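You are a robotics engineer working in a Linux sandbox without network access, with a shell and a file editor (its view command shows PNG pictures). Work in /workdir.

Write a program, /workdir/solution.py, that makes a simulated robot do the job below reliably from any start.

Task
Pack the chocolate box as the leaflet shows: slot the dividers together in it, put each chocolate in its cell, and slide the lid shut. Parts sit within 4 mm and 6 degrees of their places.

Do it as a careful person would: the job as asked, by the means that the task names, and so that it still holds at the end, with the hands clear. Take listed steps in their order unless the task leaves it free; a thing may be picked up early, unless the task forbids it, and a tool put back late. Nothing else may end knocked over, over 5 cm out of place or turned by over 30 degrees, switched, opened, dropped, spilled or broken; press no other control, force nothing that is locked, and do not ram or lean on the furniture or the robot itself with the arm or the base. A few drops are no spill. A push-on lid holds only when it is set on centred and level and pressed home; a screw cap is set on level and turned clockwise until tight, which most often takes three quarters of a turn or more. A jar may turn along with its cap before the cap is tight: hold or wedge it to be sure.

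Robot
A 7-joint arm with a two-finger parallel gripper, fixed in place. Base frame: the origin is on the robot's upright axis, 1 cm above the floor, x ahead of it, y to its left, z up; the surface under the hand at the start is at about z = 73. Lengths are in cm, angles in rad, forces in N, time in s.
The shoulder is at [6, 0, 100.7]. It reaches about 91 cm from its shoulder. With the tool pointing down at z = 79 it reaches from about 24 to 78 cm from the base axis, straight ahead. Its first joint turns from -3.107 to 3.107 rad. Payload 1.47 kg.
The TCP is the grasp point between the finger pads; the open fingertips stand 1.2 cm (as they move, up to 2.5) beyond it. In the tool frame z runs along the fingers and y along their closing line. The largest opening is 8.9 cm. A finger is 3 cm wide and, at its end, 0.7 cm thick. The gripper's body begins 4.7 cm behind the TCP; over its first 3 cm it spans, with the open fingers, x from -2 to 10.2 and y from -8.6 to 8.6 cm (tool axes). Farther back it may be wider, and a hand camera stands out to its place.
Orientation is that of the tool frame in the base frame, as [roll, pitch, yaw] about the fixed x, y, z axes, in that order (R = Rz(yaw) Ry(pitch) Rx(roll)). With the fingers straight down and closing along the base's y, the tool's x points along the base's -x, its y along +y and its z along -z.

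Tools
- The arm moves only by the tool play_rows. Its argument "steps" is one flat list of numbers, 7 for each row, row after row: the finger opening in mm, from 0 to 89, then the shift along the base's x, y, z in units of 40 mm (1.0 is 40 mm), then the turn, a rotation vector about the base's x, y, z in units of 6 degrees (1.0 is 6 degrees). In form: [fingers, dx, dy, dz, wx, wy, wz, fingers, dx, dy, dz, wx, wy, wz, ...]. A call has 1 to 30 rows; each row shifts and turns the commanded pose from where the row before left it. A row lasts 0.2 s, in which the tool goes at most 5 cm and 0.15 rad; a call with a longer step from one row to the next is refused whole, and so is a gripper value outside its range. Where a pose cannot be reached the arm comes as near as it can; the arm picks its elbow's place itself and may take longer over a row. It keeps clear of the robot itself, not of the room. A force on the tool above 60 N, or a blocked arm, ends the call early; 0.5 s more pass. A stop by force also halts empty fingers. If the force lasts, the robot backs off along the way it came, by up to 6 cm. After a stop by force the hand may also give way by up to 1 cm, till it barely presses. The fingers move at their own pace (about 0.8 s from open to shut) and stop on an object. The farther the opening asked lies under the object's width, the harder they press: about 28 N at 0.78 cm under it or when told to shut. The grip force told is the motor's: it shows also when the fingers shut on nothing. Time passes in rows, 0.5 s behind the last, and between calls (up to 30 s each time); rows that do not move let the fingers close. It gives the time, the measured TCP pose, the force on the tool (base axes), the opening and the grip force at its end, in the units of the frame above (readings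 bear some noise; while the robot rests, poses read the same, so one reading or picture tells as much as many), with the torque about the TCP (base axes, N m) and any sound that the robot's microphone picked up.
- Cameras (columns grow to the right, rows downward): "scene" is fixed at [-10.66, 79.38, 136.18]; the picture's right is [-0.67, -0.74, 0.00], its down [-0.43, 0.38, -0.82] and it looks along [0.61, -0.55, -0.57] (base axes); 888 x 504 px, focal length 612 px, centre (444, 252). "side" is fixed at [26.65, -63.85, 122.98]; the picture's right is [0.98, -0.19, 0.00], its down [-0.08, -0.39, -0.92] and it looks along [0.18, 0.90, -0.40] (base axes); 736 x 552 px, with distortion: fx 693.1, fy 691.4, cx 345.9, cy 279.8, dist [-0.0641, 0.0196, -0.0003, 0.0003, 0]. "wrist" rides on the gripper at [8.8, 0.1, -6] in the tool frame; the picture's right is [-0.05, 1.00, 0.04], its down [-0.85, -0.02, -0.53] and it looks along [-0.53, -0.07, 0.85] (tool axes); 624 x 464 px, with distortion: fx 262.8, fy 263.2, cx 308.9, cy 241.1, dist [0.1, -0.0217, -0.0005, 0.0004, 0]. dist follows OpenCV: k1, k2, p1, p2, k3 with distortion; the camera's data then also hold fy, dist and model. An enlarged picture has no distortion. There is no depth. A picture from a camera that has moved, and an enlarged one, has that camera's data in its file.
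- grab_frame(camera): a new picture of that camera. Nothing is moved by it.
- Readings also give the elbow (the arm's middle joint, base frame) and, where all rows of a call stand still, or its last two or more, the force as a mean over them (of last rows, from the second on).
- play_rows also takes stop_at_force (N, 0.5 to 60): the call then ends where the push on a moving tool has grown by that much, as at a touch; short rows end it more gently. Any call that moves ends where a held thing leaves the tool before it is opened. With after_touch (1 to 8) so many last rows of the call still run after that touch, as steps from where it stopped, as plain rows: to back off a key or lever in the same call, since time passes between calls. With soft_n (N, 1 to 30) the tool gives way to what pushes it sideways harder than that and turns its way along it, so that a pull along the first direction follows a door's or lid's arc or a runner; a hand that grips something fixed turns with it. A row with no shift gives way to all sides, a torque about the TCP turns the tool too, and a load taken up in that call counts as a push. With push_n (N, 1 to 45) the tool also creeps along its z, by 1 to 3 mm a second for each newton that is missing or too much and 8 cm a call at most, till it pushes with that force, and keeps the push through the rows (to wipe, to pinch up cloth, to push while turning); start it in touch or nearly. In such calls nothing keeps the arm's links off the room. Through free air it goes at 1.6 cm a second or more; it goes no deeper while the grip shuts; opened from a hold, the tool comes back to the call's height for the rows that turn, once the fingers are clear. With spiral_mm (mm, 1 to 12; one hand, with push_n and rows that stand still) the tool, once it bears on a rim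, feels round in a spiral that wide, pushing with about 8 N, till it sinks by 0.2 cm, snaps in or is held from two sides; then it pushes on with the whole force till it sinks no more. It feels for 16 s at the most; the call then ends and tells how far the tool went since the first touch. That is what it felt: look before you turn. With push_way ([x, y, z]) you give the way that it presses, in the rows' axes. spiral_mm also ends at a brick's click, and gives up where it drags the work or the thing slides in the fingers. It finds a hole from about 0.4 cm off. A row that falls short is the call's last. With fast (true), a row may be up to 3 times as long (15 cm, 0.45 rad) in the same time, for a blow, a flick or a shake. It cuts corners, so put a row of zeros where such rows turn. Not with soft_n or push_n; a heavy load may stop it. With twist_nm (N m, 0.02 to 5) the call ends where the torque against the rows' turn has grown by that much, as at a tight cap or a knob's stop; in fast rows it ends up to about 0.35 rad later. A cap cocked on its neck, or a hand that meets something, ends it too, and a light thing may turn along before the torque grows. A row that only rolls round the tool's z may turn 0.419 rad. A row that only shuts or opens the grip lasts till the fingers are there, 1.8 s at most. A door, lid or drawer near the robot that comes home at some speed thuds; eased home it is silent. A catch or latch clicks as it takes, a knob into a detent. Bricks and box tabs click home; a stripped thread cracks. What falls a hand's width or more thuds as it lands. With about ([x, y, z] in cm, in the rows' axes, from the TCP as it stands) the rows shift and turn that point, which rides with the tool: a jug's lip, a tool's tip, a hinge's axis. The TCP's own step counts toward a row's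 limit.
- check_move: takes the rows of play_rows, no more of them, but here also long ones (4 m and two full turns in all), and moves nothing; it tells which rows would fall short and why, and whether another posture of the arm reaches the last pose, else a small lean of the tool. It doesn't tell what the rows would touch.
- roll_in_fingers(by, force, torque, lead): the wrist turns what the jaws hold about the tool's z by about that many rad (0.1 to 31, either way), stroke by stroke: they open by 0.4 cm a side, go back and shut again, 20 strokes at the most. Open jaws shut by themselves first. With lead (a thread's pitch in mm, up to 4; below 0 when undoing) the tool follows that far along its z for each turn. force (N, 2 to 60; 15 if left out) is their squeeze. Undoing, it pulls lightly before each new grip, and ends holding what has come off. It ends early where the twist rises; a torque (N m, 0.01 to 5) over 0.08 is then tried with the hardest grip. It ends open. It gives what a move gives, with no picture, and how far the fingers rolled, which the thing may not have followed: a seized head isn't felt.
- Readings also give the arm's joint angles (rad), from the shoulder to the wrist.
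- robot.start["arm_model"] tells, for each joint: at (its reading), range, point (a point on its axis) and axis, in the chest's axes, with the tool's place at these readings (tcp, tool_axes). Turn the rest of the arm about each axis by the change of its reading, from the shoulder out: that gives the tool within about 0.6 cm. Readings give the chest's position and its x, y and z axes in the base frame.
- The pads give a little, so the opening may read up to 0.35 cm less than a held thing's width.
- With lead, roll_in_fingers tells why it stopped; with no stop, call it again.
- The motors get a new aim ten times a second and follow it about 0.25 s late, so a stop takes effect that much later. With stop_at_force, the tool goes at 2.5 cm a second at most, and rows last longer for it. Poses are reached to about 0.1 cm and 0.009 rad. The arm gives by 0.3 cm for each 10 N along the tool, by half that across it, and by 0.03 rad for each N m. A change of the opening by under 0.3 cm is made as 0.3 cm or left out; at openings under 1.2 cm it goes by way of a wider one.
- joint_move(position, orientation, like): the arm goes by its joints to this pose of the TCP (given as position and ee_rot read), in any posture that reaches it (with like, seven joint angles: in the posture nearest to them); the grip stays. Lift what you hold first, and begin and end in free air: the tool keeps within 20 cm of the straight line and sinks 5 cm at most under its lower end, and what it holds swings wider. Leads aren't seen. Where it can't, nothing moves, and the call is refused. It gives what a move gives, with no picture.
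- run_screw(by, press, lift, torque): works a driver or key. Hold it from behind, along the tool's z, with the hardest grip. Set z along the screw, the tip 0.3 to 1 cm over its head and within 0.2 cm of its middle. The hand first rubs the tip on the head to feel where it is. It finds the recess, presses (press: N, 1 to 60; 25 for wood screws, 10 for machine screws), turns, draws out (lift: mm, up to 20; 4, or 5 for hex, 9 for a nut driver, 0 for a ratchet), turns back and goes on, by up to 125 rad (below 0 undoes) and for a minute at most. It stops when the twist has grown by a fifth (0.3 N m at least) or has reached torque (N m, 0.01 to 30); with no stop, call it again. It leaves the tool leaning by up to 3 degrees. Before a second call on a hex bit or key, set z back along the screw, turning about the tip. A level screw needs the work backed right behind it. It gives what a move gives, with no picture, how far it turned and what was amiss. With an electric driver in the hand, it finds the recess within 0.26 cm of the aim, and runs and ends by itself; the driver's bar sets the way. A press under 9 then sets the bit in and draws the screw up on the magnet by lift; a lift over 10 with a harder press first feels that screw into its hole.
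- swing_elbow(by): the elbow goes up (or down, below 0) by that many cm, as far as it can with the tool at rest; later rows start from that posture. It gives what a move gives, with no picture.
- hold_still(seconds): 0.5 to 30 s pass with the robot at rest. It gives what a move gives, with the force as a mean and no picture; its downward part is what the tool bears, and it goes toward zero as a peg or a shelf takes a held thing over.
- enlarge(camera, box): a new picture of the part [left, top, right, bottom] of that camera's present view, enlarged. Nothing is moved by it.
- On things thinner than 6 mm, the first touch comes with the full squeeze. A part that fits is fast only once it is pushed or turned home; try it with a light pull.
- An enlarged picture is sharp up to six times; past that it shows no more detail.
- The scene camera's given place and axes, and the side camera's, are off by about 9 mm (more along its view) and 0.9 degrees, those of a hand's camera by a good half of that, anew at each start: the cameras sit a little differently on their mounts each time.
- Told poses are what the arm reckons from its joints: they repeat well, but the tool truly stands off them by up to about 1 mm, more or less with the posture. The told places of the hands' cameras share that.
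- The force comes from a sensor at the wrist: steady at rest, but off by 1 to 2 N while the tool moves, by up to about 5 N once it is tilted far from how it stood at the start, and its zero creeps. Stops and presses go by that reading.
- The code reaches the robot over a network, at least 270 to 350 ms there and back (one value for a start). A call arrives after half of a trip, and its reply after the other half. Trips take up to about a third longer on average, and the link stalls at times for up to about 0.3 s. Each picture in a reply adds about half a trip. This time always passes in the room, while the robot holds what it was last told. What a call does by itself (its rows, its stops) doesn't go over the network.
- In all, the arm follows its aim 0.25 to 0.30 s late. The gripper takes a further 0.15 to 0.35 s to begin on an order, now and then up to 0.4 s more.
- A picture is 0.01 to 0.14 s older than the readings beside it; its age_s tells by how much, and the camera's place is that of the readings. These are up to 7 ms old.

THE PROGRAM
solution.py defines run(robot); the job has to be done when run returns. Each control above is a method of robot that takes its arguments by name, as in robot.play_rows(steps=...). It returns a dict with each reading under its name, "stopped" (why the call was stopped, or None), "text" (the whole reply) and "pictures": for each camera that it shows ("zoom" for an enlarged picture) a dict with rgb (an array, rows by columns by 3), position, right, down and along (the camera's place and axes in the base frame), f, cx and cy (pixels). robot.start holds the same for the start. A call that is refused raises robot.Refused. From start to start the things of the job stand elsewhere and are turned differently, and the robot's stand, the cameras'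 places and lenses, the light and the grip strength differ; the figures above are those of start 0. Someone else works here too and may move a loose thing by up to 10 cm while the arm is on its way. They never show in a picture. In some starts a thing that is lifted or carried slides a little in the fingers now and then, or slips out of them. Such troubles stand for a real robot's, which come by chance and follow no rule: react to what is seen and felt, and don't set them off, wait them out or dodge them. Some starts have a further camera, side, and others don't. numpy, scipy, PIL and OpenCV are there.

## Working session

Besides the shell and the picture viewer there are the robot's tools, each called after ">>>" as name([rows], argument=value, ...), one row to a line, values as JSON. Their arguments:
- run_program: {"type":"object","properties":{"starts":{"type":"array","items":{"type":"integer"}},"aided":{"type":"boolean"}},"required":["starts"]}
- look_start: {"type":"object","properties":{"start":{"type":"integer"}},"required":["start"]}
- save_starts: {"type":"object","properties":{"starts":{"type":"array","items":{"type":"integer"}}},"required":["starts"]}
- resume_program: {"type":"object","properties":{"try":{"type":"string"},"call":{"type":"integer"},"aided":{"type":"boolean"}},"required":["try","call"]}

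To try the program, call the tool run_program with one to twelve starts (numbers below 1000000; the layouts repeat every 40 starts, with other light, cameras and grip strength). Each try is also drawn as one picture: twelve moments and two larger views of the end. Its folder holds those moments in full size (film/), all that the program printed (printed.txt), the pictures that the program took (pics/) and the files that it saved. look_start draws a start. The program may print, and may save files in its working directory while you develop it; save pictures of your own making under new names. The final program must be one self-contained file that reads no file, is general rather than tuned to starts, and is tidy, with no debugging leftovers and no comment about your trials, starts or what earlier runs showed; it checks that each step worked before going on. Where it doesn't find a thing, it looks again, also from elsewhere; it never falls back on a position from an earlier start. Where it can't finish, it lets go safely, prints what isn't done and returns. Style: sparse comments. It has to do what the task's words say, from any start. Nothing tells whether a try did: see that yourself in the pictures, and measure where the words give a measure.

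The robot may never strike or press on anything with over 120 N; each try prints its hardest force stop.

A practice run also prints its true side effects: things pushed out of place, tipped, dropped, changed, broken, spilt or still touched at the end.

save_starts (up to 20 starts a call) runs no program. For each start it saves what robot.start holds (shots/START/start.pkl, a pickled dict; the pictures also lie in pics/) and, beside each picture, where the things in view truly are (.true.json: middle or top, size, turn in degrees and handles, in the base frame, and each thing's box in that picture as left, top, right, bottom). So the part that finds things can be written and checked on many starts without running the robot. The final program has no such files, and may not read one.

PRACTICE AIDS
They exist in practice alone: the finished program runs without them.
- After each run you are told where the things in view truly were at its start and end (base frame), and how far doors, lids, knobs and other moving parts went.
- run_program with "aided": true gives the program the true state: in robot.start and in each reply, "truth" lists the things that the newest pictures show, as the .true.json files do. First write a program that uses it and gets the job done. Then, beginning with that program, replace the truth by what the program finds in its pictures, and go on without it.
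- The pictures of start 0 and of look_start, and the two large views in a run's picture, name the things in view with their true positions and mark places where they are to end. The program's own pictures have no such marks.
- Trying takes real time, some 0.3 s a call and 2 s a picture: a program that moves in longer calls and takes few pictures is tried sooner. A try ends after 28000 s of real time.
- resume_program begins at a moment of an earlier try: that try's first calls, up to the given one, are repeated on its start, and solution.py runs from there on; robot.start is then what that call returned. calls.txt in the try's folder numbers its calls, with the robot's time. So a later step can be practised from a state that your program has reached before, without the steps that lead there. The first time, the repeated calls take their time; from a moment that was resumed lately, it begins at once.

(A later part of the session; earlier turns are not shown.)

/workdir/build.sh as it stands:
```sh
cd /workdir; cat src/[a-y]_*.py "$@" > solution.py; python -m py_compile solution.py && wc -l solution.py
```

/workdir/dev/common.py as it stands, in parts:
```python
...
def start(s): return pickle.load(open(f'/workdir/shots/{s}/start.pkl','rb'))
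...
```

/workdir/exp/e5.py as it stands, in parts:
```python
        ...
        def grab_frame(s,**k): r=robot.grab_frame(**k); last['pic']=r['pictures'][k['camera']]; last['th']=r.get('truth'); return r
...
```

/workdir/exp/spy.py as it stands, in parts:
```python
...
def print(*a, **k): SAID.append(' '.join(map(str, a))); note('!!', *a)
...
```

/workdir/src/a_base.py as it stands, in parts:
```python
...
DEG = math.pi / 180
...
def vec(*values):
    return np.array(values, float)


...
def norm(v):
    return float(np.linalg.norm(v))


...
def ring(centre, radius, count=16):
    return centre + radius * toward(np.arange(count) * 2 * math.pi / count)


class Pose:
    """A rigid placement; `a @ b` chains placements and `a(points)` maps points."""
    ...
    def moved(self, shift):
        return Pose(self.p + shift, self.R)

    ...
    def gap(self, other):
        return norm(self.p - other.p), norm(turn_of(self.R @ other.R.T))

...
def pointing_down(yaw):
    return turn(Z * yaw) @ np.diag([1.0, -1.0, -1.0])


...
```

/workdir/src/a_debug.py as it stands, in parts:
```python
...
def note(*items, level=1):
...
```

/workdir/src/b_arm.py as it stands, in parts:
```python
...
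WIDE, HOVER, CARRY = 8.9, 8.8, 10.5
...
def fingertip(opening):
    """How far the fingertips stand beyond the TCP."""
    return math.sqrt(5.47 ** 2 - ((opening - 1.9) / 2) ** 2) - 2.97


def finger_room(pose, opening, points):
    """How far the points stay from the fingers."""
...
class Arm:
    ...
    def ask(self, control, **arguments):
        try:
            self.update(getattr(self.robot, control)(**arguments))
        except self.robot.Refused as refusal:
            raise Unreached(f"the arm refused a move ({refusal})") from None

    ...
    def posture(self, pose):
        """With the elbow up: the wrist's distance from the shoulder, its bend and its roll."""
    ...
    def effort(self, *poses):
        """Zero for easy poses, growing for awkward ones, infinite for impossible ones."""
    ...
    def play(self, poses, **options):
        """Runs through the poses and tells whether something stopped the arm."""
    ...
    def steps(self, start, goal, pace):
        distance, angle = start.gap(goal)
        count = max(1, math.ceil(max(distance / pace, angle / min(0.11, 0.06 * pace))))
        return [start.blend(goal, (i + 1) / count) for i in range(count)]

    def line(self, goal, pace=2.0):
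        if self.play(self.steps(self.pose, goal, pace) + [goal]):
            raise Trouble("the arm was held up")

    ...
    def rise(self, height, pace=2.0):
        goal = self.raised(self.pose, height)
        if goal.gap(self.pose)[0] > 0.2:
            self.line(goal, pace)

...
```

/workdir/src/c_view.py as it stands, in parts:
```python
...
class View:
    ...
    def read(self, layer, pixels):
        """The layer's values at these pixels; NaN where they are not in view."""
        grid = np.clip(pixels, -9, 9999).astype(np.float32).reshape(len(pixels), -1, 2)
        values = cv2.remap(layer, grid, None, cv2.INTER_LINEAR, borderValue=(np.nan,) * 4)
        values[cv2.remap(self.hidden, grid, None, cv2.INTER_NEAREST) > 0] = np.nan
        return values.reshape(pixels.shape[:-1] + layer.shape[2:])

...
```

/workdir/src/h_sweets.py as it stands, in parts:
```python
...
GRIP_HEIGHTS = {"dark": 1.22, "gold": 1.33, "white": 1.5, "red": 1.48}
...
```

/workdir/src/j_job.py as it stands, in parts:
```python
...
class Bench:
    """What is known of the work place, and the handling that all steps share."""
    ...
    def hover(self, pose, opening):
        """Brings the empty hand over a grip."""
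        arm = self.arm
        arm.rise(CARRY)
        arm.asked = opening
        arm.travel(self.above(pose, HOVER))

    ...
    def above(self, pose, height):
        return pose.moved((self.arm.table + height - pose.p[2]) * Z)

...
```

```bash
cd /workdir && grep -n "GRIP_HEIGHTS\|^PROFILES\|^CUP" -A3 src/d_kit.py src/h_sweets.py | head -30; cat src/a_debug.py; cat > exp/grip3.py <<'E'


def run(robot):
    import os
    b = Bench(robot); arm = b.arm
    T = {}
    for n in robot.start['pictures']:
        for t in robot.grab_frame(camera=n)['truth']: T[t['name'], tuple(t['centre'])] = t
    S = [t for t in T.values() if 'praline' in t['name'] or 'truffle' in t['name']]
    box = [t for t in T.values() if t['name'] == 'chocolate box'][0]
    s = (box['size'][0] - .07) / 19.6; arm.table = box['foot_top_z'][0]; w = 2.8 * s
    note('w', w, [t['size'] for t in S[:4]])
    def raw(o, poses):
        arm.asked = o; t0 = arm.reply['time']
        try: arm.play(poses)
        except Slipped: pass
        r = arm.reply
        return r['opening'], r['finger_force'], r['time'] - t0, bool(r['stopped'])
    plans = [('p', .46), ('p', .58), ('two', .46), ('p', .36)]
    rng = np.random.default_rng(int.from_bytes(os.urandom(4), 'big'))
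    for j, t in enumerate(S):
        kind = t['name'].split()[0]
        p = vec(*t['centre'][:2], t['foot_top_z'][0] + GRIP_HEIGHTS[kind] * s + fingertip(w))
        obst = np.vstack([ring(vec(*u['centre'][:2], u['foot_top_z'][0] + z), 1.45) for u in S if u is not t for z in (1, 1.9)])
        poses = [Pose(p, pointing_down(a * DEG)) for a in range(0, 360, 3)]
        poses = sorted([q for q in poses if math.isfinite(arm.effort(q, b.above(q, HOVER))) and finger_room(q, w + .8, obst) > .25 and abs(arm.posture(q)[2]) < 1.6], key=lambda q: abs(arm.posture(q)[2]))
        if not poses: continue
        poses = [q for q in poses if q.gap(poses[0])[1] < .3]
        b.hover(poses[0], w + .8); arm.line(poses[0], .7); out = []
        for k in range(16):
            mode, under = plans[(k + j) % 4]
            if mode == 'two': raw(w + .2, [arm.pose])
            r = raw(w - under, [arm.pose])
            r2 = raw(w - under, [arm.pose.moved(.5 * Z), arm.pose.moved(.5 * Z), arm.pose])
            out.append('%s%d:%.2f/%.1f>%.2f/%.1f' % (mode[0], under * 100, w - r[0], r[1], w - r2[0], r2[1]))
            q = poses[rng.integers(len(poses))]
            raw(w + .8, [arm.pose] + arm.steps(arm.pose, q.moved(.5 * Z), 2) + [q])
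            if max(r[1], r2[1]) > 17 or r[3] or r2[3] or r[1] < 2: break
        note(t['name'][:4], *out)
    arm.rise(CARRY)
    print('done')
E
bash build.sh exp/grip3.py exp/spy.py
```

```text
src/h_sweets.py:5:CUP = [(1.2, 0), (1.46, 1.1)]
src/h_sweets.py:6:PROFILES = {"dark": [(1.4, 1.55), (1.25, 2.0), (0.9, 2.35), (0.4, 2.56)],
src/h_sweets.py-7-            "gold": [(1.4, 1.75), (0.1, 2.9)],
src/h_sweets.py-8-            "white": [(1.4, 1.8), (1.25, 2.05)],
src/h_sweets.py-9-            "red": [(1.4, 1.85), (1.05, 2.3)]}
--
src/h_sweets.py:12:GRIP_HEIGHTS = {"dark": 1.22, "gold": 1.33, "white": 1.5, "red": 1.48}
src/h_sweets.py-13-
src/h_sweets.py-14-
src/h_sweets.py-15-def silhouette(kind, scale, pose, view):
DEBUG = 0
NOTES = []
VERBOSE = 0


def note(*items, level=1):
    def text(v):
        if isinstance(v, (np.ndarray, list, tuple)):
            return '[' + ' '.join(text(u) for u in v) + ']'
        return ('%.3f' % v if abs(v) < 0.02 else '%.2f' % v) if isinstance(v, (float, np.floating)) else str(v)
    line = ' '.join(text(v) for v in items)
    NOTES.append('#%d ' % len(CALLS) + line)
    if level <= VERBOSE:
        print(NOTES[-1])


CALLS = []
STRENGTH = []
2519 solution.py
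```

>>> run_program(starts=[95,91,92,157], aided=true)

```text
start 95: the program ran to its end; ended at 397 s after 229 calls; force stops 0; side effects: cb gold0 broken; cb cream0 broken; cb red0 broken; cb cream1 broken; cb gold1 broken; picture: runs/065_start95/film.png
truly, at the start (base frame, cm): chocolate box middle [33.6, 43.7, 77.1], turned 29.0 degrees; long divider middle [7.1, 65.1, 76.8], turned 49.0 degrees; short divider middle [11.6, 61.6, 76.8], turned -140.0 degrees; short divider middle [14.0, 58.7, 76.8], turned -140.0 degrees; short divider middle [16.4, 55.9, 76.8], turned 40.0 degrees; dark chocolate truffle middle [46.7, 17.0, 76.7], turned -19.0 degrees; gold foil praline middle [46.7, 7.1, 76.8], turned 120.0 degrees; white chocolate praline middle [42.0, 14.8, 76.4], turned -155.0 degrees; red foil praline middle [50.0, 4.4, 76.5], turned -175.0 degrees; white chocolate praline middle [39.9, 20.3, 76.4], turned 165.0 degrees; red foil praline middle [54.4, 4.7, 76.5], turned -16.0 degrees; dark chocolate truffle middle [45.9, 21.4, 76.7], turned 79.0 degrees; gold foil praline middle [51.6, 14.2, 76.8], turned 133.0 degrees; sliding lid middle [50.5, 33.5, 77.0], turned -12.0 degrees; divider block middle [12.8, 60.1, 75.5], turned -50.0 degrees
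truly, at the end (base frame, cm): chocolate box middle [33.6, 43.7, 77.1], turned 29.0 degrees; long divider middle [7.1, 65.1, 76.8], turned 49.0 degrees; short divider middle [11.6, 61.6, 76.8], turned -140.0 degrees; short divider middle [14.0, 58.7, 76.8], turned -140.0 degrees; short divider middle [16.4, 55.9, 76.8], turned 40.0 degrees; dark chocolate truffle middle [46.6, 16.9, 76.7], turned -19.0 degrees; gold foil praline middle [46.7, 7.2, 76.8], turned 120.0 degrees; white chocolate praline middle [42.0, 14.8, 76.4], turned -156.0 degrees; red foil praline middle [50.0, 4.4, 76.5], turned -176.0 degrees; white chocolate praline middle [39.8, 20.3, 76.4], turned 166.0 degrees; red foil praline middle [54.3, 4.7, 76.5], turned -18.0 degrees; dark chocolate truffle middle [45.8, 21.4, 76.7], turned 83.0 degrees; gold foil praline middle [51.6, 14.2, 76.8], turned 133.0 degrees; sliding lid middle [50.5, 33.5, 77.0], turned -12.0 degrees; chocolate platter middle [47.3, 12.5, 75.1], turned -56.0 degrees; lid rest middle [52.4, 33.6, 75.4], turned -61.0 degrees
0 troubles; done

start 91: the program ran to its end; ended at 390 s after 220 calls; force stops 0; side effects: cb brown0 broken; cb cream0 broken; cb red0 broken; cb cream1 broken; cb red1 broken; cb brown1 broken; picture: runs/065_start91/film.png
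truly, at the start (base frame, cm): chocolate box middle [51.6, 42.6, 75.8], turned 84.0 degrees; long divider middle [31.5, 61.6, 75.5], turned 17.0 degrees; short divider middle [35.7, 59.5, 75.5], turned -166.0 degrees; short divider middle [34.1, 56.7, 75.5], turned -160.0 degrees; short divider middle [34.3, 54.5, 75.5], turned -154.0 degrees; dark chocolate truffle middle [62.7, 4.0, 75.4], turned -128.0 degrees; gold foil praline middle [68.9, 8.6, 75.5], turned 134.0 degrees; white chocolate praline middle [57.4, 15.5, 75.1], turned -69.0 degrees; red foil praline middle [54.0, 17.9, 75.2], turned 32.0 degrees; white chocolate praline middle [58.7, 9.7, 75.1], turned 34.0 degrees; red foil praline middle [60.0, 19.2, 75.2], turned -155.0 degrees; dark chocolate truffle middle [56.8, 23.7, 75.4], turned -129.0 degrees; gold foil praline middle [63.5, 14.1, 75.5], turned -86.0 degrees; sliding lid middle [77.1, 19.2, 75.8], turned 137.0 degrees; chocolate platter middle [60.5, 14.5, 73.8], turned -58.0 degrees
truly, at the end (base frame, cm): chocolate box middle [51.6, 42.6, 75.8], turned 84.0 degrees; long divider middle [31.5, 61.6, 75.5], turned 17.0 degrees; short divider middle [35.7, 59.5, 75.5], turned -166.0 degrees; short divider middle [34.1, 56.7, 75.5], turned -160.0 degrees; short divider middle [34.3, 54.5, 75.5], turned -154.0 degrees; dark chocolate truffle middle [62.8, 4.0, 75.4], turned -128.0 degrees; gold foil praline middle [69.1, 8.7, 75.5], turned 134.0 degrees; white chocolate praline middle [57.4, 15.6, 75.1], turned -71.0 degrees; red foil praline middle [54.1, 17.9, 75.2], turned 31.0 degrees; white chocolate praline middle [58.8, 9.7, 75.1], turned 34.0 degrees; red foil praline middle [60.0, 19.2, 75.2], turned -159.0 degrees; dark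 chocolate truffle middle [57.0, 23.8, 75.4], turned -127.0 degrees; gold foil praline middle [65.5, 9.2, 75.5], turned -85.0 degrees; sliding lid middle [77.1, 19.2, 75.8], turned 137.0 degrees; chocolate platter middle [60.6, 14.6, 73.8], turned -58.0 degrees; lid rest middle [77.7, 20.8, 74.2], turned -75.0 degrees
0 troubles; done

start 92: the program ran to its end; ended at 311 s after 168 calls; force stops 0; side effects: cb gold0 broken; cb cream0 broken; cb red0 broken; cb cream1 broken; cb red1 broken; cb brown1 broken; picture: runs/065_start92/film.png
truly, at the start (base frame, cm): chocolate box middle [25.8, 52.6, 76.0], turned -154.0 degrees; long divider middle [3.8, 73.1, 75.7], turned 84.0 degrees; short divider middle [8.9, 70.7, 75.7], turned -90.0 degrees; short divider middle [10.9, 70.5, 75.7], turned -86.0 degrees; short divider middle [16.3, 70.7, 75.7], turned -90.0 degrees; dark chocolate truffle middle [38.8, 32.3, 75.6], turned 152.0 degrees; gold foil praline middle [33.7, 41.0, 75.7], turned -23.0 degrees; white chocolate praline middle [34.6, 35.3, 75.3], turned 32.0 degrees; red foil praline middle [40.8, 39.0, 75.4], turned -176.0 degrees; white chocolate praline middle [39.6, 26.7, 75.3], turned 139.0 degrees; red foil praline middle [44.8, 26.7, 75.4], turned -55.0 degrees; dark chocolate truffle middle [38.4, 43.7, 75.6], turned -70.0 degrees; gold foil praline middle [43.2, 31.6, 75.7], turned 31.0 degrees; sliding lid middle [56.3, 41.8, 75.8], turned -54.0 degrees; chocolate platter middle [40.0, 33.9, 74.0], turned -60.0 degrees
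truly, at the end (base frame, cm): chocolate box middle [25.8, 52.6, 76.0], turned -154.0 degrees; long divider middle [3.8, 73.1, 75.7], turned 84.0 degrees; short divider middle [8.9, 70.7, 75.7], turned -90.0 degrees; short divider middle [10.9, 70.5, 75.7], turned -86.0 degrees; short divider middle [16.3, 70.7, 75.7], turned -90.0 degrees; dark chocolate truffle middle [39.8, 35.3, 75.6], turned 155.0 degrees; gold foil praline middle [33.9, 41.2, 75.7], turned -22.0 degrees; white chocolate praline middle [34.9, 35.5, 75.3], turned 31.0 degrees; red foil praline middle [41.0, 39.2, 75.4], turned -175.0 degrees; white chocolate praline middle [39.8, 26.8, 75.3], turned 139.0 degrees; red foil praline middle [45.0, 27.0, 75.4], turned -56.0 degrees; dark chocolate truffle middle [38.6, 43.9, 75.6], turned -70.0 degrees; gold foil praline middle [43.3, 31.8, 75.7], turned 31.0 degrees; sliding lid middle [56.3, 41.8, 75.8], turned -54.0 degrees; chocolate platter middle [40.3, 34.1, 74.0], turned -60.0 degrees; lid rest middle [58.1, 38.0, 74.3], turned -81.0 degrees
0 troubles; done

start 157: the program ran to its end; ended at 362 s after 197 calls; force stops 0; side effects: cb brown0 broken; cb gold0 broken; cb cream1 broken; cb brown1 broken; cb gold1 broken; picture: runs/065_start157/film.png
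truly, at the start (base frame, cm): chocolate box middle [21.3, 50.5, 75.7], turned -137.0 degrees; long divider middle [3.3, 62.3, 75.4], turned 70.0 degrees; short divider middle [6.4, 61.1, 75.4], turned -117.0 degrees; short divider middle [12.7, 59.7, 75.4], turned -115.0 degrees; short divider middle [15.3, 56.4, 75.4], turned -124.0 degrees; dark chocolate truffle middle [51.7, 15.8, 75.4], turned 96.0 degrees; gold foil praline middle [35.6, 25.2, 75.5], turned -20.0 degrees; white chocolate praline middle [36.7, 19.0, 75.2], turned -23.0 degrees; red foil praline middle [46.5, 21.5, 75.3], turned -138.0 degrees; white chocolate praline middle [39.5, 21.9, 75.2], turned 74.0 degrees; red foil praline middle [43.0, 12.6, 75.3], turned 123.0 degrees; dark chocolate truffle middle [31.7, 22.7, 75.4], turned 50.0 degrees; gold foil praline middle [48.6, 10.3, 75.5], turned -108.0 degrees; sliding lid middle [44.8, 34.9, 75.7], turned -91.0 degrees; divider block middle [10.0, 60.9, 74.2], turned -29.0 degrees; lid rest middle [45.2, 33.8, 74.1], turned -43.0 degrees
truly, at the end (base frame, cm): chocolate box middle [21.3, 50.5, 75.7], turned -137.0 degrees; long divider middle [3.3, 62.3, 75.4], turned 70.0 degrees; short divider middle [6.4, 61.1, 75.4], turned -117.0 degrees; short divider middle [12.7, 59.7, 75.4], turned -115.0 degrees; short divider middle [15.3, 56.4, 75.4], turned -124.0 degrees; dark chocolate truffle middle [51.7, 15.8, 75.4], turned 94.0 degrees; gold foil praline middle [35.6, 25.2, 75.5], turned -18.0 degrees; white chocolate praline middle [36.6, 19.0, 75.2], turned -29.0 degrees; red foil praline middle [46.5, 21.5, 75.3], turned -139.0 degrees; white chocolate praline middle [39.6, 22.0, 75.2], turned 73.0 degrees; red foil praline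 middle [43.0, 12.7, 75.3], turned 125.0 degrees; dark chocolate truffle middle [31.7, 22.7, 75.4], turned 51.0 degrees; gold foil praline middle [48.5, 10.3, 75.5], turned -107.0 degrees; sliding lid middle [44.8, 34.9, 75.7], turned -91.0 degrees; chocolate platter middle [41.4, 19.0, 73.9], turned -33.0 degrees; lid rest middle [45.2, 33.8, 74.1], turned -43.0 degrees
0 troubles; done
```

```bash
cd /workdir && for d in runs/065_*; do echo "== $d"; cat $d/notes.txt; done
```

```text
== runs/065_start157
#3 w 2.59 [[2.70 2.60 2.40] [2.70 2.60 2.70] [2.70 2.60 1.90] [2.70 2.60 2.10]]
#15 dark p46:0.28/7.7>0.31/7.4 p57:0.38/6.4>0.38/6.5 t46:-0.55/0.0>0.44/0.1
#41 gold p57:0.35/5.8>0.35/6.7 t46:0.31/4.7>0.31/4.9 p36:0.28/2.1>0.28/1.9 p46:0.38/2.8>0.38/2.6 p57:0.35/6.6>0.35/6.7 t46:0.31/4.2>0.31/4.8 p36:0.31/1.9>0.31/2.0
#96 whit t46:0.18/9.3>0.18/9.0 p36:0.15/3.9>0.15/5.1 p46:0.28/8.3>0.28/8.5 p57:0.31/11.1>0.31/10.2 t46:0.28/4.5>0.28/4.4 p36:0.31/4.1>0.31/3.9 p46:0.35/6.3>0.31/6.0 p57:0.31/8.5>0.31/8.4 t46:0.28/4.7>0.28/4.9 p36:0.28/4.1>0.28/4.8 p46:0.35/4.5>0.35/4.3 p57:0.35/7.6>0.35/7.0 t46:0.31/4.1>0.31/3.4 p36:0.21/3.3>0.21/2.8 p46:0.31/3.8>0.31/3.8 p57:0.38/5.4>0.38/5.8
#115 red  p36:0.15/6.8>0.15/6.5 p46:0.31/5.8>0.31/5.9 p57:0.35/6.8>0.35/6.5 t46:0.35/3.8>0.35/4.0 p36:0.31/1.7>0.31/2.0
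#144 whit p46:0.31/6.7>0.31/6.9 p57:0.35/7.8>0.35/8.3 t46:0.28/4.4>0.28/4.6 p36:0.21/5.0>0.21/4.9 p46:0.28/5.0>0.28/4.6 p57:0.31/8.9>0.31/9.3 t46:0.31/4.6>0.31/4.4 p36:0.02/0.0>0.31/0.1
#157 red  p57:0.38/7.6>0.38/7.3 t46:0.28/5.7>0.28/6.1 p36:-0.12/1.4>0.28/3.0
#177 dark t46:0.18/7.4>0.18/7.2 p36:0.15/4.3>0.15/4.2 p46:0.18/7.7>0.18/7.5 p57:0.35/10.0>0.35/8.1 t46:0.48/0.2>0.48/0.0
#196 gold p36:0.15/6.2>0.15/6.7 p46:0.35/4.3>0.35/4.8 p57:0.38/7.0>0.38/6.6 t46:0.31/4.1>0.31/4.4 p36:0.31/1.8>0.31/1.6
#197 !! done
== runs/065_start91
#3 w 2.69 [[2.80 2.70 2.50] [2.80 2.70 2.80] [2.80 2.70 2.00] [2.80 2.70 2.20]]
#19 dark p46:0.22/6.9>0.22/7.0 p57:0.30/10.9>0.30/10.0 t46:0.30/4.3>0.30/4.0 p36:0.40/23.7>-0.59/0.3
#74 gold p57:0.25/13.9>0.25/11.5 t46:0.25/8.9>0.22/7.6 p36:0.22/4.0>0.22/3.8 p46:0.22/6.6>0.22/6.4 p57:0.32/11.2>0.30/8.8 t46:0.22/9.2>0.22/8.2 p36:0.22/3.7>0.22/3.7 p46:0.22/9.5>0.22/10.3 p57:0.25/12.4>0.25/12.2 t46:0.30/7.3>0.30/8.0 p36:0.17/3.6>0.17/4.7 p46:0.25/8.3>0.25/8.2 p57:0.30/12.4>0.30/12.1 t46:0.22/6.8>0.22/6.9 p36:0.17/5.1>0.17/4.2 p46:0.22/9.1>0.22/8.6
#110 whit t46:0.17/9.0>0.17/8.7 p36:0.17/6.4>0.17/6.6 p46:0.22/7.6>0.22/7.5 p57:0.30/9.4>0.30/9.6 t46:0.25/6.9>0.25/6.7 p36:0.22/3.7>0.22/3.9 p46:0.22/6.6>0.22/6.8 p57:0.32/6.6>0.32/7.0 t46:0.30/3.7>0.30/4.2 p36:0.30/1.4>0.30/1.5
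#129 red  p36:0.17/6.4>0.17/7.1 p46:0.25/9.1>0.25/7.8 p57:0.38/9.9>0.38/8.3 t46:0.30/6.8>0.30/7.0 p36:0.32/11.8>-0.51/0.0
#145 whit p46:0.22/10.4>0.22/7.9 p57:0.32/10.4>0.30/8.9 t46:0.25/4.5>0.25/4.3 p36:0.25/4.5>-0.22/1.2
#174 red  p57:0.38/9.8>0.38/10.2 t46:0.25/6.3>0.25/7.1 p36:0.22/3.9>0.22/4.7 p46:0.22/6.2>0.22/6.7 p57:0.32/9.9>0.32/9.1 t46:0.30/6.5>0.30/7.4 p36:0.30/4.4>0.30/4.4 p46:0.61/11.8>0.45/0.0
#213 dark t46:0.22/7.0>0.22/7.5 p36:0.17/6.3>0.17/6.5 p46:0.22/8.5>0.22/8.4 p57:0.25/9.5>0.25/10.0 t46:0.22/6.5>0.22/6.7 p36:0.17/4.6>0.17/4.4 p46:0.22/9.4>0.22/9.1 p57:0.30/6.7>0.30/8.2 t46:0.30/4.7>0.30/4.1 p36:0.30/4.1>0.30/3.9 p46:-0.07/0.1>0.40/0.2
#219 gold p36:0.32/0.0>0.32/0.1
#220 !! done
== runs/065_start92
#3 w 2.70 [[2.80 2.70 2.50] [2.80 2.70 2.80] [2.80 2.70 2.00] [2.80 2.70 2.20]]
#8 dark p46:0.49/0.1>0.49/0.0
#47 gold p57:0.31/8.1>0.31/8.4 t46:0.35/3.6>0.35/4.1 p36:0.18/3.3>0.18/3.7 p46:0.35/6.0>0.35/6.0 p57:0.31/8.9>0.31/8.7 t46:0.26/4.6>0.26/4.6 p36:0.26/4.5>0.26/4.0 p46:0.31/4.7>0.31/5.0 p57:0.35/6.7>0.35/6.9 t46:0.26/4.6>0.26/4.7 p36:-0.05/1.6>0.35/0.1
#80 whit t46:0.18/6.6>0.22/6.6 p36:0.22/3.2>0.22/3.6 p46:0.22/6.2>0.22/6.6 p57:0.31/6.5>0.31/7.0 t46:0.26/4.3>0.26/5.2 p36:0.26/4.3>0.26/4.2 p46:0.31/4.2>0.31/4.3 p57:0.39/7.6>0.39/7.3 t46:0.35/6.9>0.49/0.2
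#99 red  p36:0.18/6.8>0.18/6.3 p46:0.22/8.0>0.22/8.1 p57:0.26/9.1>0.26/8.7 t46:0.26/3.5>0.31/3.8 p36:-0.03/0.1>0.31/1.5
#112 whit p46:0.22/6.2>0.22/5.6 p57:0.39/9.7>0.41/6.6 t46:0.49/23.0>0.49/0.0
#125 red  p57:0.26/8.7>0.26/9.1 t46:0.26/3.9>0.26/4.2 p36:0.39/10.4>0.22/2.1
#148 dark t46:0.18/8.7>0.18/8.7 p36:0.18/3.8>0.18/3.7 p46:0.22/8.3>0.22/8.4 p57:0.31/9.0>0.31/8.9 t46:0.31/4.0>0.31/3.9 p36:0.45/21.8>0.31/0.5
#167 gold p36:0.14/5.0>0.14/5.2 p46:0.22/6.4>0.18/6.8 p57:0.26/8.9>0.31/8.9 t46:0.26/5.8>0.26/5.7 p36:0.66/15.1>0.41/0.0
#168 !! done
== runs/065_start95
#3 w 2.70 [[2.90 2.70 2.50] [2.90 2.70 2.80] [2.90 2.70 2.00] [2.90 2.70 2.20]]
#44 dark p46:0.26/7.3>0.26/6.6 p57:0.34/8.2>0.34/8.7 t46:0.34/4.3>0.34/4.6 p36:0.26/2.0>0.26/2.7 p46:0.38/3.1>0.34/3.7 p57:0.38/6.7>0.38/6.6 t46:0.34/5.1>0.34/5.4 p36:0.26/2.2>0.26/2.2 p46:0.30/3.6>0.30/3.9 p57:0.34/8.2>0.34/8.4 t46:0.38/3.9>0.38/4.0 p36:0.30/1.6>0.30/1.1
#57 gold p57:0.34/7.1>0.34/7.7 t46:0.30/5.6>0.30/6.3 p36:0.46/22.5>0.38/0.0
#77 whit t46:0.26/6.8>0.26/6.7 p36:0.26/4.6>0.26/4.7 p46:0.22/6.8>0.26/6.6 p57:0.38/6.7>0.38/7.4 t46:0.18/0.2>0.50/0.0
#86 red  p36:0.18/4.4>0.18/4.7 p46:0.38/14.1>-0.50/0.5
#99 whit p46:0.22/6.3>0.22/6.1 p57:0.38/7.7>0.38/8.0 t46:0.34/3.9>0.34/2.5
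#154 red  p57:0.26/8.1>0.26/8.2 t46:0.22/6.1>0.22/5.8 p36:0.22/3.9>0.22/4.1 p46:0.26/6.2>0.26/6.7 p57:0.30/8.6>0.30/8.9 t46:0.30/4.2>0.30/4.7 p36:0.22/4.8>0.22/4.6 p46:0.30/5.9>0.30/5.6 p57:0.30/8.8>0.30/9.4 t46:0.34/4.0>0.34/3.9 p36:0.26/2.4>0.26/2.7 p46:0.26/6.3>0.26/5.7 p57:0.34/8.2>0.34/8.3 t46:0.30/5.9>0.30/5.9 p36:0.22/2.8>0.22/3.0 p46:0.30/3.2>0.30/4.2
#209 dark t46:0.22/6.5>0.22/6.1 p36:0.14/4.9>0.14/4.5 p46:0.22/7.7>0.22/7.4 p57:0.26/8.8>0.30/9.0 t46:0.22/6.7>0.22/7.4 p36:0.18/3.9>0.18/4.6 p46:0.22/8.1>0.22/7.6 p57:0.30/9.6>0.30/9.2 t46:0.26/6.6>0.26/6.2 p36:0.26/2.9>0.26/3.2 p46:0.30/3.4>0.30/4.0 p57:0.42/7.2>0.42/7.1 t46:0.34/5.1>0.34/5.3 p36:0.26/2.1>0.26/2.5 p46:0.34/2.7>0.34/3.6 p57:0.34/7.6>0.34/8.3
#228 gold p36:0.18/6.0>0.18/6.0 p46:0.22/8.1>0.22/7.9 p57:0.26/9.3>0.30/8.8 t46:0.26/5.6>0.26/6.3 p36:-0.18/1.9>0.34/0.0
#229 !! done
```

```bash
cd /workdir && python - <<'E'
s=open('exp/grip3.py').read()
s=s.replace("plans = [('p', .46), ('p', .58), ('two', .46), ('p', .36)]","plans = [('p', .36), ('p', .42), ('two', .36), ('two', .42), ('two', .48), ('r', .36), ('r', .42), ('r', .48)]")
s=s.replace("    for j, t in enumerate(S):\n","    for j, t in zip(rng.permutation(8), S):\n")
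s=s.replace("""        b.hover(poses[0], w + .8); arm.line(poses[0], .7); out = []
""","""        b.hover(poses[0], w + .8)
        now = [u for u in robot.grab_frame(camera='wrist')['truth'] if u['name'] == t['name']]
        if now:
            d = min((vec(*u['centre'][:2], 0) - vec(*t['centre'][:2], 0) for u in now), key=norm)
            if norm(d) < 8: poses = [q.moved(d) for q in poses]; b.hover(poses[0], w + .8)
        arm.line(poses[0], .7); out = []
""")
s=s.replace("""        for k in range(16):
            mode, under = plans[(k + j) % 4]
            if mode == 'two': raw(w + .2, [arm.pose])
            r = raw(w - under, [arm.pose])
""","""        for k in range(12):
            mode, under = plans[j]
            if mode != 'p': raw(w + .2, [arm.pose])
            if mode == 'r':
                arm.ask('play_rows', steps=[10 * (w - under + .31), 0, 0, .001, 0, 0, 0, 10 * (w - under), 0, 0, 0, 0, 0, 0]); arm.asked = w - under
                r = arm.opening, arm.reply['finger_force'], 0, bool(arm.reply['stopped'])
            else: r = raw(w - under, [arm.pose])
""")
s=s.replace("out.append('%s%d:%.2f/%.1f>%.2f/%.1f' % (mode[0], under * 100, w - r[0], r[1], w - r2[0], r2[1]))","out.append('%.2f/%.1f' % (w - r2[0], r2[1]) + ('(%.2f/%.1f)' % (w - r[0], r[1]) if abs(r[1] - r2[1]) > 1.6 or abs(r[0] - r2[0]) > .1 else ''))")
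s=s.replace("note(t['name'][:4], *out)","note('RES', mode[0], under, t['name'][:4], *out)")
open('exp/grip4.py','w').write(s)
E
bash build.sh exp/grip4.py exp/spy.py
```

```text
2527 solution.py
```

>>> run_program(starts=[95,91,92,157,51], aided=true)

```text
start 95: the program ran to its end; ended at 394 s after 234 calls; force stops 0; side effects: cb gold0 broken; cb cream0 broken; cb cream1 broken; cb red1 broken; cb gold1 broken; picture: runs/066_start95/film.png
truly, at the start (base frame, cm): chocolate box middle [33.6, 43.7, 77.1], turned 29.0 degrees; long divider middle [7.1, 65.1, 76.8], turned 49.0 degrees; short divider middle [11.6, 61.6, 76.8], turned -140.0 degrees; short divider middle [14.0, 58.7, 76.8], turned -140.0 degrees; short divider middle [16.4, 55.9, 76.8], turned 40.0 degrees; dark chocolate truffle middle [46.7, 17.0, 76.7], turned -19.0 degrees; gold foil praline middle [46.7, 7.1, 76.8], turned 120.0 degrees; white chocolate praline middle [42.0, 14.8, 76.4], turned -155.0 degrees; red foil praline middle [50.0, 4.4, 76.5], turned -175.0 degrees; white chocolate praline middle [39.9, 20.3, 76.4], turned 165.0 degrees; red foil praline middle [54.4, 4.7, 76.5], turned -16.0 degrees; dark chocolate truffle middle [45.9, 21.4, 76.7], turned 79.0 degrees; gold foil praline middle [51.6, 14.2, 76.8], turned 133.0 degrees; sliding lid middle [50.5, 33.5, 77.0], turned -12.0 degrees; divider block middle [12.8, 60.1, 75.5], turned -50.0 degrees
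truly, at the end (base frame, cm): chocolate box middle [33.6, 43.7, 77.1], turned 29.0 degrees; long divider middle [7.1, 65.1, 76.8], turned 49.0 degrees; short divider middle [11.6, 61.6, 76.8], turned -140.0 degrees; short divider middle [14.0, 58.7, 76.8], turned -140.0 degrees; short divider middle [16.4, 55.9, 76.8], turned 40.0 degrees; dark chocolate truffle middle [46.8, 17.2, 76.7], turned -20.0 degrees; gold foil praline middle [46.7, 7.1, 76.8], turned 120.0 degrees; white chocolate praline middle [42.0, 14.7, 76.4], turned -156.0 degrees; red foil praline middle [50.0, 4.4, 76.5], turned -177.0 degrees; white chocolate praline middle [40.0, 20.4, 76.4], turned 166.0 degrees; red foil praline middle [54.4, 4.8, 76.5], turned -16.0 degrees; dark chocolate truffle middle [45.9, 21.4, 76.7], turned 81.0 degrees; gold foil praline middle [46.6, 13.0, 76.8], turned 128.0 degrees; sliding lid middle [50.5, 33.5, 77.0], turned -12.0 degrees; chocolate platter middle [47.3, 12.5, 75.1], turned -56.0 degrees; lid rest middle [52.4, 33.6, 75.4], turned -61.0 degrees
0 troubles; done

start 91: the program ran to its end; ended at 510 s after 302 calls; force stops 0; side effects: cb cream0 broken; cb cream1 broken; cb red1 broken; cb gold1 broken; picture: runs/066_start91/film.png
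truly, at the start (base frame, cm): chocolate box middle [51.6, 42.6, 75.8], turned 84.0 degrees; long divider middle [31.5, 61.6, 75.5], turned 17.0 degrees; short divider middle [35.7, 59.5, 75.5], turned -166.0 degrees; short divider middle [34.1, 56.7, 75.5], turned -160.0 degrees; short divider middle [34.3, 54.5, 75.5], turned -154.0 degrees; dark chocolate truffle middle [62.7, 4.0, 75.4], turned -128.0 degrees; gold foil praline middle [68.9, 8.6, 75.5], turned 134.0 degrees; white chocolate praline middle [57.4, 15.5, 75.1], turned -69.0 degrees; red foil praline middle [54.0, 17.9, 75.2], turned 32.0 degrees; white chocolate praline middle [58.7, 9.7, 75.1], turned 34.0 degrees; red foil praline middle [60.0, 19.2, 75.2], turned -155.0 degrees; dark chocolate truffle middle [56.8, 23.7, 75.4], turned -129.0 degrees; gold foil praline middle [63.5, 14.1, 75.5], turned -86.0 degrees; sliding lid middle [77.1, 19.2, 75.8], turned 137.0 degrees; chocolate platter middle [60.5, 14.5, 73.8], turned -58.0 degrees
truly, at the end (base frame, cm): chocolate box middle [51.6, 42.6, 75.8], turned 84.0 degrees; long divider middle [31.5, 61.6, 75.5], turned 17.0 degrees; short divider middle [35.7, 59.5, 75.5], turned -166.0 degrees; short divider middle [34.1, 56.7, 75.5], turned -160.0 degrees; short divider middle [34.3, 54.5, 75.5], turned -154.0 degrees; dark chocolate truffle middle [62.7, 4.0, 75.4], turned -129.0 degrees; gold foil praline middle [69.0, 8.6, 75.5], turned 134.0 degrees; white chocolate praline middle [57.6, 15.5, 75.1], turned -75.0 degrees; red foil praline middle [54.0, 18.0, 75.2], turned 32.0 degrees; white chocolate praline middle [58.9, 9.8, 75.1], turned 35.0 degrees; red foil praline middle [60.1, 19.2, 75.2], turned -158.0 degrees; dark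 chocolate truffle middle [56.9, 23.7, 75.4], turned -128.0 degrees; gold foil praline middle [63.5, 14.1, 75.5], turned -87.0 degrees; sliding lid middle [77.1, 19.2, 75.8], turned 137.0 degrees; chocolate platter middle [60.6, 14.6, 73.8], turned -58.0 degrees; lid rest middle [77.7, 20.8, 74.2], turned -75.0 degrees
0 troubles; done

start 92: the program ran to its end; ended at 477 s after 279 calls; force stops 0; side effects: cb cream0 broken; cb cream1 broken; cb red1 broken; cb gold1 broken; picture: runs/066_start92/film.png
truly, at the start (base frame, cm): chocolate box middle [25.8, 52.6, 76.0], turned -154.0 degrees; long divider middle [3.8, 73.1, 75.7], turned 84.0 degrees; short divider middle [8.9, 70.7, 75.7], turned -90.0 degrees; short divider middle [10.9, 70.5, 75.7], turned -86.0 degrees; short divider middle [16.3, 70.7, 75.7], turned -90.0 degrees; dark chocolate truffle middle [38.8, 32.3, 75.6], turned 152.0 degrees; gold foil praline middle [33.7, 41.0, 75.7], turned -23.0 degrees; white chocolate praline middle [34.6, 35.3, 75.3], turned 32.0 degrees; red foil praline middle [40.8, 39.0, 75.4], turned -176.0 degrees; white chocolate praline middle [39.6, 26.7, 75.3], turned 139.0 degrees; red foil praline middle [44.8, 26.7, 75.4], turned -55.0 degrees; dark chocolate truffle middle [38.4, 43.7, 75.6], turned -70.0 degrees; gold foil praline middle [43.2, 31.6, 75.7], turned 31.0 degrees; sliding lid middle [56.3, 41.8, 75.8], turned -54.0 degrees; chocolate platter middle [40.0, 33.9, 74.0], turned -60.0 degrees
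truly, at the end (base frame, cm): chocolate box middle [25.8, 52.6, 76.0], turned -154.0 degrees; long divider middle [3.8, 73.1, 75.7], turned 84.0 degrees; short divider middle [8.9, 70.7, 75.7], turned -90.0 degrees; short divider middle [10.9, 70.5, 75.7], turned -86.0 degrees; short divider middle [16.3, 70.7, 75.7], turned -90.0 degrees; dark chocolate truffle middle [39.3, 31.9, 75.6], turned 148.0 degrees; gold foil praline middle [37.3, 40.2, 75.7], turned -23.0 degrees; white chocolate praline middle [35.2, 35.0, 75.3], turned 29.0 degrees; red foil praline middle [41.3, 38.7, 75.4], turned -177.0 degrees; white chocolate praline middle [40.1, 26.3, 75.3], turned 138.0 degrees; red foil praline middle [45.4, 26.4, 75.4], turned -49.0 degrees; dark chocolate truffle middle [39.0, 43.3, 75.6], turned -67.0 degrees; gold foil praline middle [44.0, 31.3, 75.7], turned 25.0 degrees; sliding lid middle [56.3, 41.8, 75.8], turned -54.0 degrees; chocolate platter middle [40.5, 33.5, 74.0], turned -60.0 degrees; lid rest middle [58.1, 38.0, 74.3], turned -81.0 degrees
0 troubles; done

start 157: the program ran to its end; ended at 529 s after 311 calls; force stops 0; side effects: cb brown0 broken; cb gold0 broken; cb red0 broken; cb red1 broken; cb gold1 broken; picture: runs/066_start157/film.png
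truly, at the start (base frame, cm): chocolate box middle [21.3, 50.5, 75.7], turned -137.0 degrees; long divider middle [3.3, 62.3, 75.4], turned 70.0 degrees; short divider middle [6.4, 61.1, 75.4], turned -117.0 degrees; short divider middle [12.7, 59.7, 75.4], turned -115.0 degrees; short divider middle [15.3, 56.4, 75.4], turned -124.0 degrees; dark chocolate truffle middle [51.7, 15.8, 75.4], turned 96.0 degrees; gold foil praline middle [35.6, 25.2, 75.5], turned -20.0 degrees; white chocolate praline middle [36.7, 19.0, 75.2], turned -23.0 degrees; red foil praline middle [46.5, 21.5, 75.3], turned -138.0 degrees; white chocolate praline middle [39.5, 21.9, 75.2], turned 74.0 degrees; red foil praline middle [43.0, 12.6, 75.3], turned 123.0 degrees; dark chocolate truffle middle [31.7, 22.7, 75.4], turned 50.0 degrees; gold foil praline middle [48.6, 10.3, 75.5], turned -108.0 degrees; sliding lid middle [44.8, 34.9, 75.7], turned -91.0 degrees; divider block middle [10.0, 60.9, 74.2], turned -29.0 degrees; lid rest middle [45.2, 33.8, 74.1], turned -43.0 degrees
truly, at the end (base frame, cm): chocolate box middle [21.3, 50.5, 75.7], turned -137.0 degrees; long divider middle [3.3, 62.3, 75.4], turned 70.0 degrees; short divider middle [6.4, 61.1, 75.4], turned -117.0 degrees; short divider middle [12.7, 59.7, 75.4], turned -115.0 degrees; short divider middle [15.3, 56.4, 75.4], turned -124.0 degrees; dark chocolate truffle middle [51.6, 15.8, 75.4], turned 95.0 degrees; gold foil praline middle [35.6, 25.2, 75.5], turned -21.0 degrees; white chocolate praline middle [36.7, 19.0, 75.2], turned -24.0 degrees; red foil praline middle [42.5, 16.1, 75.3], turned -137.0 degrees; white chocolate praline middle [39.4, 21.8, 75.2], turned 74.0 degrees; red foil praline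 middle [43.4, 12.0, 75.3], turned 127.0 degrees; dark chocolate truffle middle [31.7, 22.7, 75.4], turned 49.0 degrees; gold foil praline middle [48.6, 10.3, 75.5], turned -107.0 degrees; sliding lid middle [44.8, 34.9, 75.7], turned -91.0 degrees; chocolate platter middle [41.4, 19.0, 73.9], turned -33.0 degrees; lid rest middle [45.2, 33.8, 74.1], turned -43.0 degrees
0 troubles; done

start 51: the program ran to its end; ended at 723 s after 413 calls; force stops 0; side effects: none; picture: runs/066_start51/film.png
truly, at the start (base frame, cm): chocolate box middle [51.6, 42.6, 75.8], turned 84.0 degrees; long divider middle [31.5, 61.6, 75.5], turned 17.0 degrees; short divider middle [35.7, 59.5, 75.5], turned -166.0 degrees; short divider middle [34.1, 56.7, 75.5], turned -160.0 degrees; short divider middle [34.3, 54.5, 75.5], turned -154.0 degrees; dark chocolate truffle middle [62.7, 4.0, 75.4], turned -128.0 degrees; gold foil praline middle [68.9, 8.6, 75.5], turned 134.0 degrees; white chocolate praline middle [57.4, 15.5, 75.1], turned -69.0 degrees; red foil praline middle [54.0, 17.9, 75.2], turned 32.0 degrees; white chocolate praline middle [58.7, 9.7, 75.1], turned 34.0 degrees; red foil praline middle [60.0, 19.2, 75.2], turned -155.0 degrees; dark chocolate truffle middle [56.8, 23.7, 75.4], turned -129.0 degrees; gold foil praline middle [63.5, 14.1, 75.5], turned -86.0 degrees; sliding lid middle [77.1, 19.2, 75.8], turned 137.0 degrees
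truly, at the end (base frame, cm): chocolate box middle [51.6, 42.6, 75.8], turned 84.0 degrees; long divider middle [31.5, 61.6, 75.5], turned 17.0 degrees; short divider middle [35.7, 59.5, 75.5], turned -166.0 degrees; short divider middle [34.1, 56.7, 75.5], turned -160.0 degrees; short divider middle [34.3, 54.5, 75.5], turned -154.0 degrees; dark chocolate truffle middle [63.7, 7.6, 75.4], turned -131.0 degrees; gold foil praline middle [68.8, 8.5, 75.5], turned 132.0 degrees; white chocolate praline middle [57.4, 15.5, 75.1], turned -76.0 degrees; red foil praline middle [53.9, 17.8, 75.2], turned 34.0 degrees; white chocolate praline middle [58.7, 9.6, 75.1], turned 33.0 degrees; red foil praline middle [59.9, 19.1, 75.2], turned -159.0 degrees; dark chocolate truffle middle [56.8, 23.6, 75.4], turned -125.0 degrees; gold foil praline middle [63.5, 14.0, 75.5], turned -83.0 degrees; sliding lid middle [77.1, 19.2, 75.8], turned 137.0 degrees; chocolate platter middle [60.5, 14.5, 73.8], turned -58.0 degrees; lid rest middle [77.7, 20.8, 74.2], turned -75.0 degrees
0 troubles; done
```

```bash
cd /workdir && grep RES runs/066_*/notes.txt | sed 's/runs.066_start//; s/.notes.txt:#[0-9]* RES//' | sort -k2,3
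```

```text
157 p 0.36 dark 0.15/4.6 0.18/5.0 0.15/7.4 0.18/6.4 0.18/3.8 0.18/6.7 0.18/4.0 0.18/7.1 0.28/5.6 0.15/4.9 0.21/4.3 0.18/3.9
51 p 0.36 red  0.16/4.5 0.14/5.5 0.20/4.6 0.16/6.1 0.16/6.4 0.20/6.5 0.16/5.9 0.16/7.2 0.20/6.3 0.20/4.8 0.16/6.3 0.25/4.9
91 p 0.36 red  0.14/5.6 0.22/5.1 0.17/5.8 0.17/5.9 0.22/7.0 0.30/1.1(0.45/23.5)
92 p 0.36 dark 0.14/7.2 0.18/4.9 0.18/5.4 0.18/6.4 0.14/5.9 0.14/4.9 0.18/4.9 0.14/6.5 0.14/5.5 0.22/4.7 0.18/6.4 0.18/6.4
95 p 0.36 dark 0.22/5.1 0.18/3.9 0.22/4.8 0.14/6.8 0.14/5.2 0.22/4.3 0.14/6.4 0.22/3.4 0.22/3.6 0.22/2.8
157 p 0.42 dark 0.18/5.2 0.18/5.9 0.18/6.9 0.21/5.2 0.28/4.6 0.21/4.9 0.21/5.1 0.48/0.1(0.77/1.0)
51 p 0.42 whit 0.16/8.4 0.16/7.4 0.16/7.1 0.16/7.8 0.20/8.3 0.16/5.5 0.20/6.8 0.16/7.0 0.25/5.8 0.20/6.3 0.20/7.5 0.20/6.8
91 p 0.42 dark 0.14/9.0 0.17/8.3 0.22/6.9 0.17/7.7 0.25/6.9 0.25/7.5 0.17/8.1 0.17/7.0 0.22/8.6 0.17/8.5 0.22/9.2 0.17/8.7
92 p 0.42 dark 0.22/6.4 0.14/6.8 0.14/6.8 0.18/7.9 0.18/5.4 0.18/6.5 0.18/6.7 0.18/5.9 0.18/7.5 0.22/5.1 0.14/6.7 0.22/4.8
95 p 0.42 whit 0.18/6.2 0.22/6.5 0.26/5.3 0.26/6.6 0.30/3.4 0.22/3.6 0.30/3.8 0.26/3.6 0.30/4.6 0.26/3.7 -0.34/1.4(0.34/9.2)
157 r 0.36 gold 0.15/6.5 0.18/6.2 0.18/4.7 0.15/5.9 0.28/4.1 0.15/6.3 0.35/0.2(-0.02/0.0)
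51 r 0.36 dark 0.14/8.2 0.14/6.4 0.14/8.4 0.09/7.1 0.14/6.1 0.20/5.1 0.09/8.4 0.09/7.0 0.20/5.2 0.14/6.7 0.16/7.2 0.14/8.5
91 r 0.36 gold 0.17/5.6 0.22/5.9 0.40/0.0(0.53/20.0)
92 r 0.36 gold 0.14/4.3 0.18/5.0 0.22/5.3 0.18/5.6 0.18/5.0 0.85/0.1(0.18/10.6)
95 r 0.36 gold 0.38/0.1(0.70/0.0)
157 r 0.42 gold 0.28/5.2(0.21/8.0) 0.28/3.1 0.31/4.5 0.31/2.4 0.35/2.2 0.38/2.2
51 r 0.42 gold 0.20/8.5 0.20/5.6 0.20/6.1 0.29/6.9 0.20/7.9 0.16/6.0 0.20/7.3 0.29/4.5 0.20/8.2 0.16/6.6 0.20/7.1 0.25/5.9
91 r 0.42 red  0.22/7.0 0.17/8.7 0.25/5.4 0.22/7.7 0.30/3.9 0.25/7.2 0.30/4.8 0.30/3.8(0.30/5.5) 0.22/7.6 0.45/0.0
92 r 0.42 gold 0.45/0.0
95 r 0.42 gold 0.22/6.2 0.22/5.9 0.14/7.5 0.14/8.3 0.22/4.5 0.22/5.7 0.38/0.0(0.06/0.1)
157 r 0.48 red  0.31/5.1 0.28/5.9 0.35/6.7 0.28/4.1 0.28/5.7 0.28/5.5 0.35/5.4 0.31/6.3 0.31/5.5 -0.31/0.8(0.44/0.4)
51 r 0.48 red  0.20/8.4 0.29/7.1 0.20/7.5 0.25/9.0 0.25/7.8 0.34/6.5 0.29/8.3 0.25/7.9 0.34/6.9 0.29/7.0 0.29/6.9 0.34/6.7
91 r 0.48 gold 0.22/8.6 0.22/9.1 0.22/8.7 0.25/7.3 0.30/6.0 0.25/8.5 0.25/9.0 0.25/9.3 0.25/9.8 0.30/6.8 0.22/7.5 0.25/9.4
92 r 0.48 whit 0.31/6.1 0.31/3.0 0.41/2.2(0.45/7.3)
95 r 0.48 red  0.26/8.3 0.34/4.4 0.26/7.1 0.30/7.0(0.26/5.0) 0.30/7.0 0.42/2.6(0.46/20.7)
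157 t 0.36 red  0.15/6.3 0.18/6.4 -0.02/0.0(0.31/8.4)
51 t 0.36 dark 0.14/6.8 0.09/7.6 0.16/6.1 0.09/9.1 0.14/7.4 0.20/4.6 0.16/6.8 0.16/7.9 0.20/7.2 0.14/8.4 0.14/9.0 0.20/6.5
91 t 0.36 whit 0.17/5.9 0.14/7.8 0.14/6.6 0.17/6.0 0.14/6.2 0.17/5.8 0.17/5.4 0.22/6.6 0.17/5.9 0.40/0.0(0.22/9.2)
92 t 0.36 whit 0.14/4.3 0.18/5.2 0.18/5.8 0.14/4.4 0.18/5.1 0.41/0.0(-0.58/0.0)
95 t 0.36 red  0.22/4.2 0.26/2.8(0.22/6.0) 0.30/1.7
157 t 0.42 whit 0.18/9.1 0.18/7.4 0.18/8.6 0.18/8.3 0.18/7.6 0.18/6.6 0.18/6.8 0.21/7.3 0.21/6.0 0.18/6.2 0.18/6.9 0.21/5.2
51 t 0.42 gold 0.14/8.4 0.16/8.5 0.14/9.3 0.20/9.6 0.16/9.1 0.16/9.3 0.14/9.0 0.14/9.5 0.20/9.2 0.14/9.5 0.16/8.8 0.20/6.5
91 t 0.42 dark 0.17/8.7 0.22/9.2 0.14/10.3 0.17/6.8 0.17/7.3 0.25/6.3 0.22/5.9 0.22/6.4 0.22/6.8 0.22/6.7 0.22/6.9 0.22/7.3
92 t 0.42 red  0.14/7.2 0.14/7.1 0.14/7.7 0.22/6.0 0.18/5.7 0.22/5.9 0.22/5.3 0.22/5.1 0.18/7.5 0.26/5.4 0.39/1.3(0.26/8.6)
95 t 0.42 dark 0.22/7.9 0.18/5.4 0.22/5.6 0.22/7.5 0.22/5.6 0.26/6.3 0.22/5.8 0.22/6.5 0.22/6.7(0.22/5.0) 0.22/5.4 0.26/6.6 0.22/5.4
157 t 0.48 whit 0.28/7.8(0.31/9.4) 0.21/6.6 0.21/8.8 0.31/6.7 0.21/6.0 0.31/6.5 0.28/8.8 0.28/7.4 0.31/5.8 0.35/3.9 0.31/6.1 0.28/5.9
51 t 0.48 whit 0.29/7.8 0.25/8.6 0.25/6.0 0.25/7.1 0.25/8.8 0.25/8.4 0.29/7.0 0.34/4.5 0.25/6.8 0.29/6.5 0.25/9.2 0.25/8.7
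91 t 0.48 whit 0.30/6.3 0.45/0.1(0.40/5.1)
92 t 0.48 red  0.18/8.0 0.22/8.5 0.18/7.3 0.22/8.6 0.26/7.0 0.22/8.1 0.22/8.5 0.22/6.8 0.22/7.1 0.31/6.9 0.22/8.4 0.18/9.0
95 t 0.48 whit 0.46/1.4(0.34/7.2)
```

```bash
cd /workdir && grep -h " drop " runs/064_start95/notes.txt runs/064_start91/notes.txt | awk '{print $1,$NF}' | tr '\n' ' '; python - <<'E'
s=open('exp/grip4.py').read()
s=s.replace("plans = [('p', .36), ('p', .42), ('two', .36), ('two', .42), ('two', .48), ('r', .36), ('r', .42), ('r', .48)]","plans = [(0, 0), (0, 1.0), (-.55, 0)]\n    S.sort(key=lambda t: t['name'])")
s=s.replace("    for j, t in zip(rng.permutation(8), S):\n","    for j, t in zip((np.arange(8) + rng.integers(3)) % 3, S):\n")
s=s.replace("GRIP_HEIGHTS[kind] * s","(GRIP_HEIGHTS[kind] + plans[j][0]) * s")
s=s.replace("Pose(p, pointing_down(a * DEG)) for","Pose(p, pointing_down(a * DEG)) @ Pose(plans[j][1] * X) for")
s=s.replace("mode, under = plans[j]","mode, under = 'p', .40").replace("range(12)","range(16)")
s=s.replace("note('RES', mode[0], under,","note('RES', 'ABC'[j],")
open('exp/grip5.py','w').write(s)
E
bash build.sh exp/grip5.py exp/spy.py
```

```text
#194 0.91 #218 0.05 #243 -0.012 #263 0.99 #301 -0.98 #326 0.03 #190 -0.97 #215 -0.03 #240 -0.02 #259 -0.97 #279 0.94 #300 -0.012 #322 0.013 #344 0.96 2528 solution.py
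```

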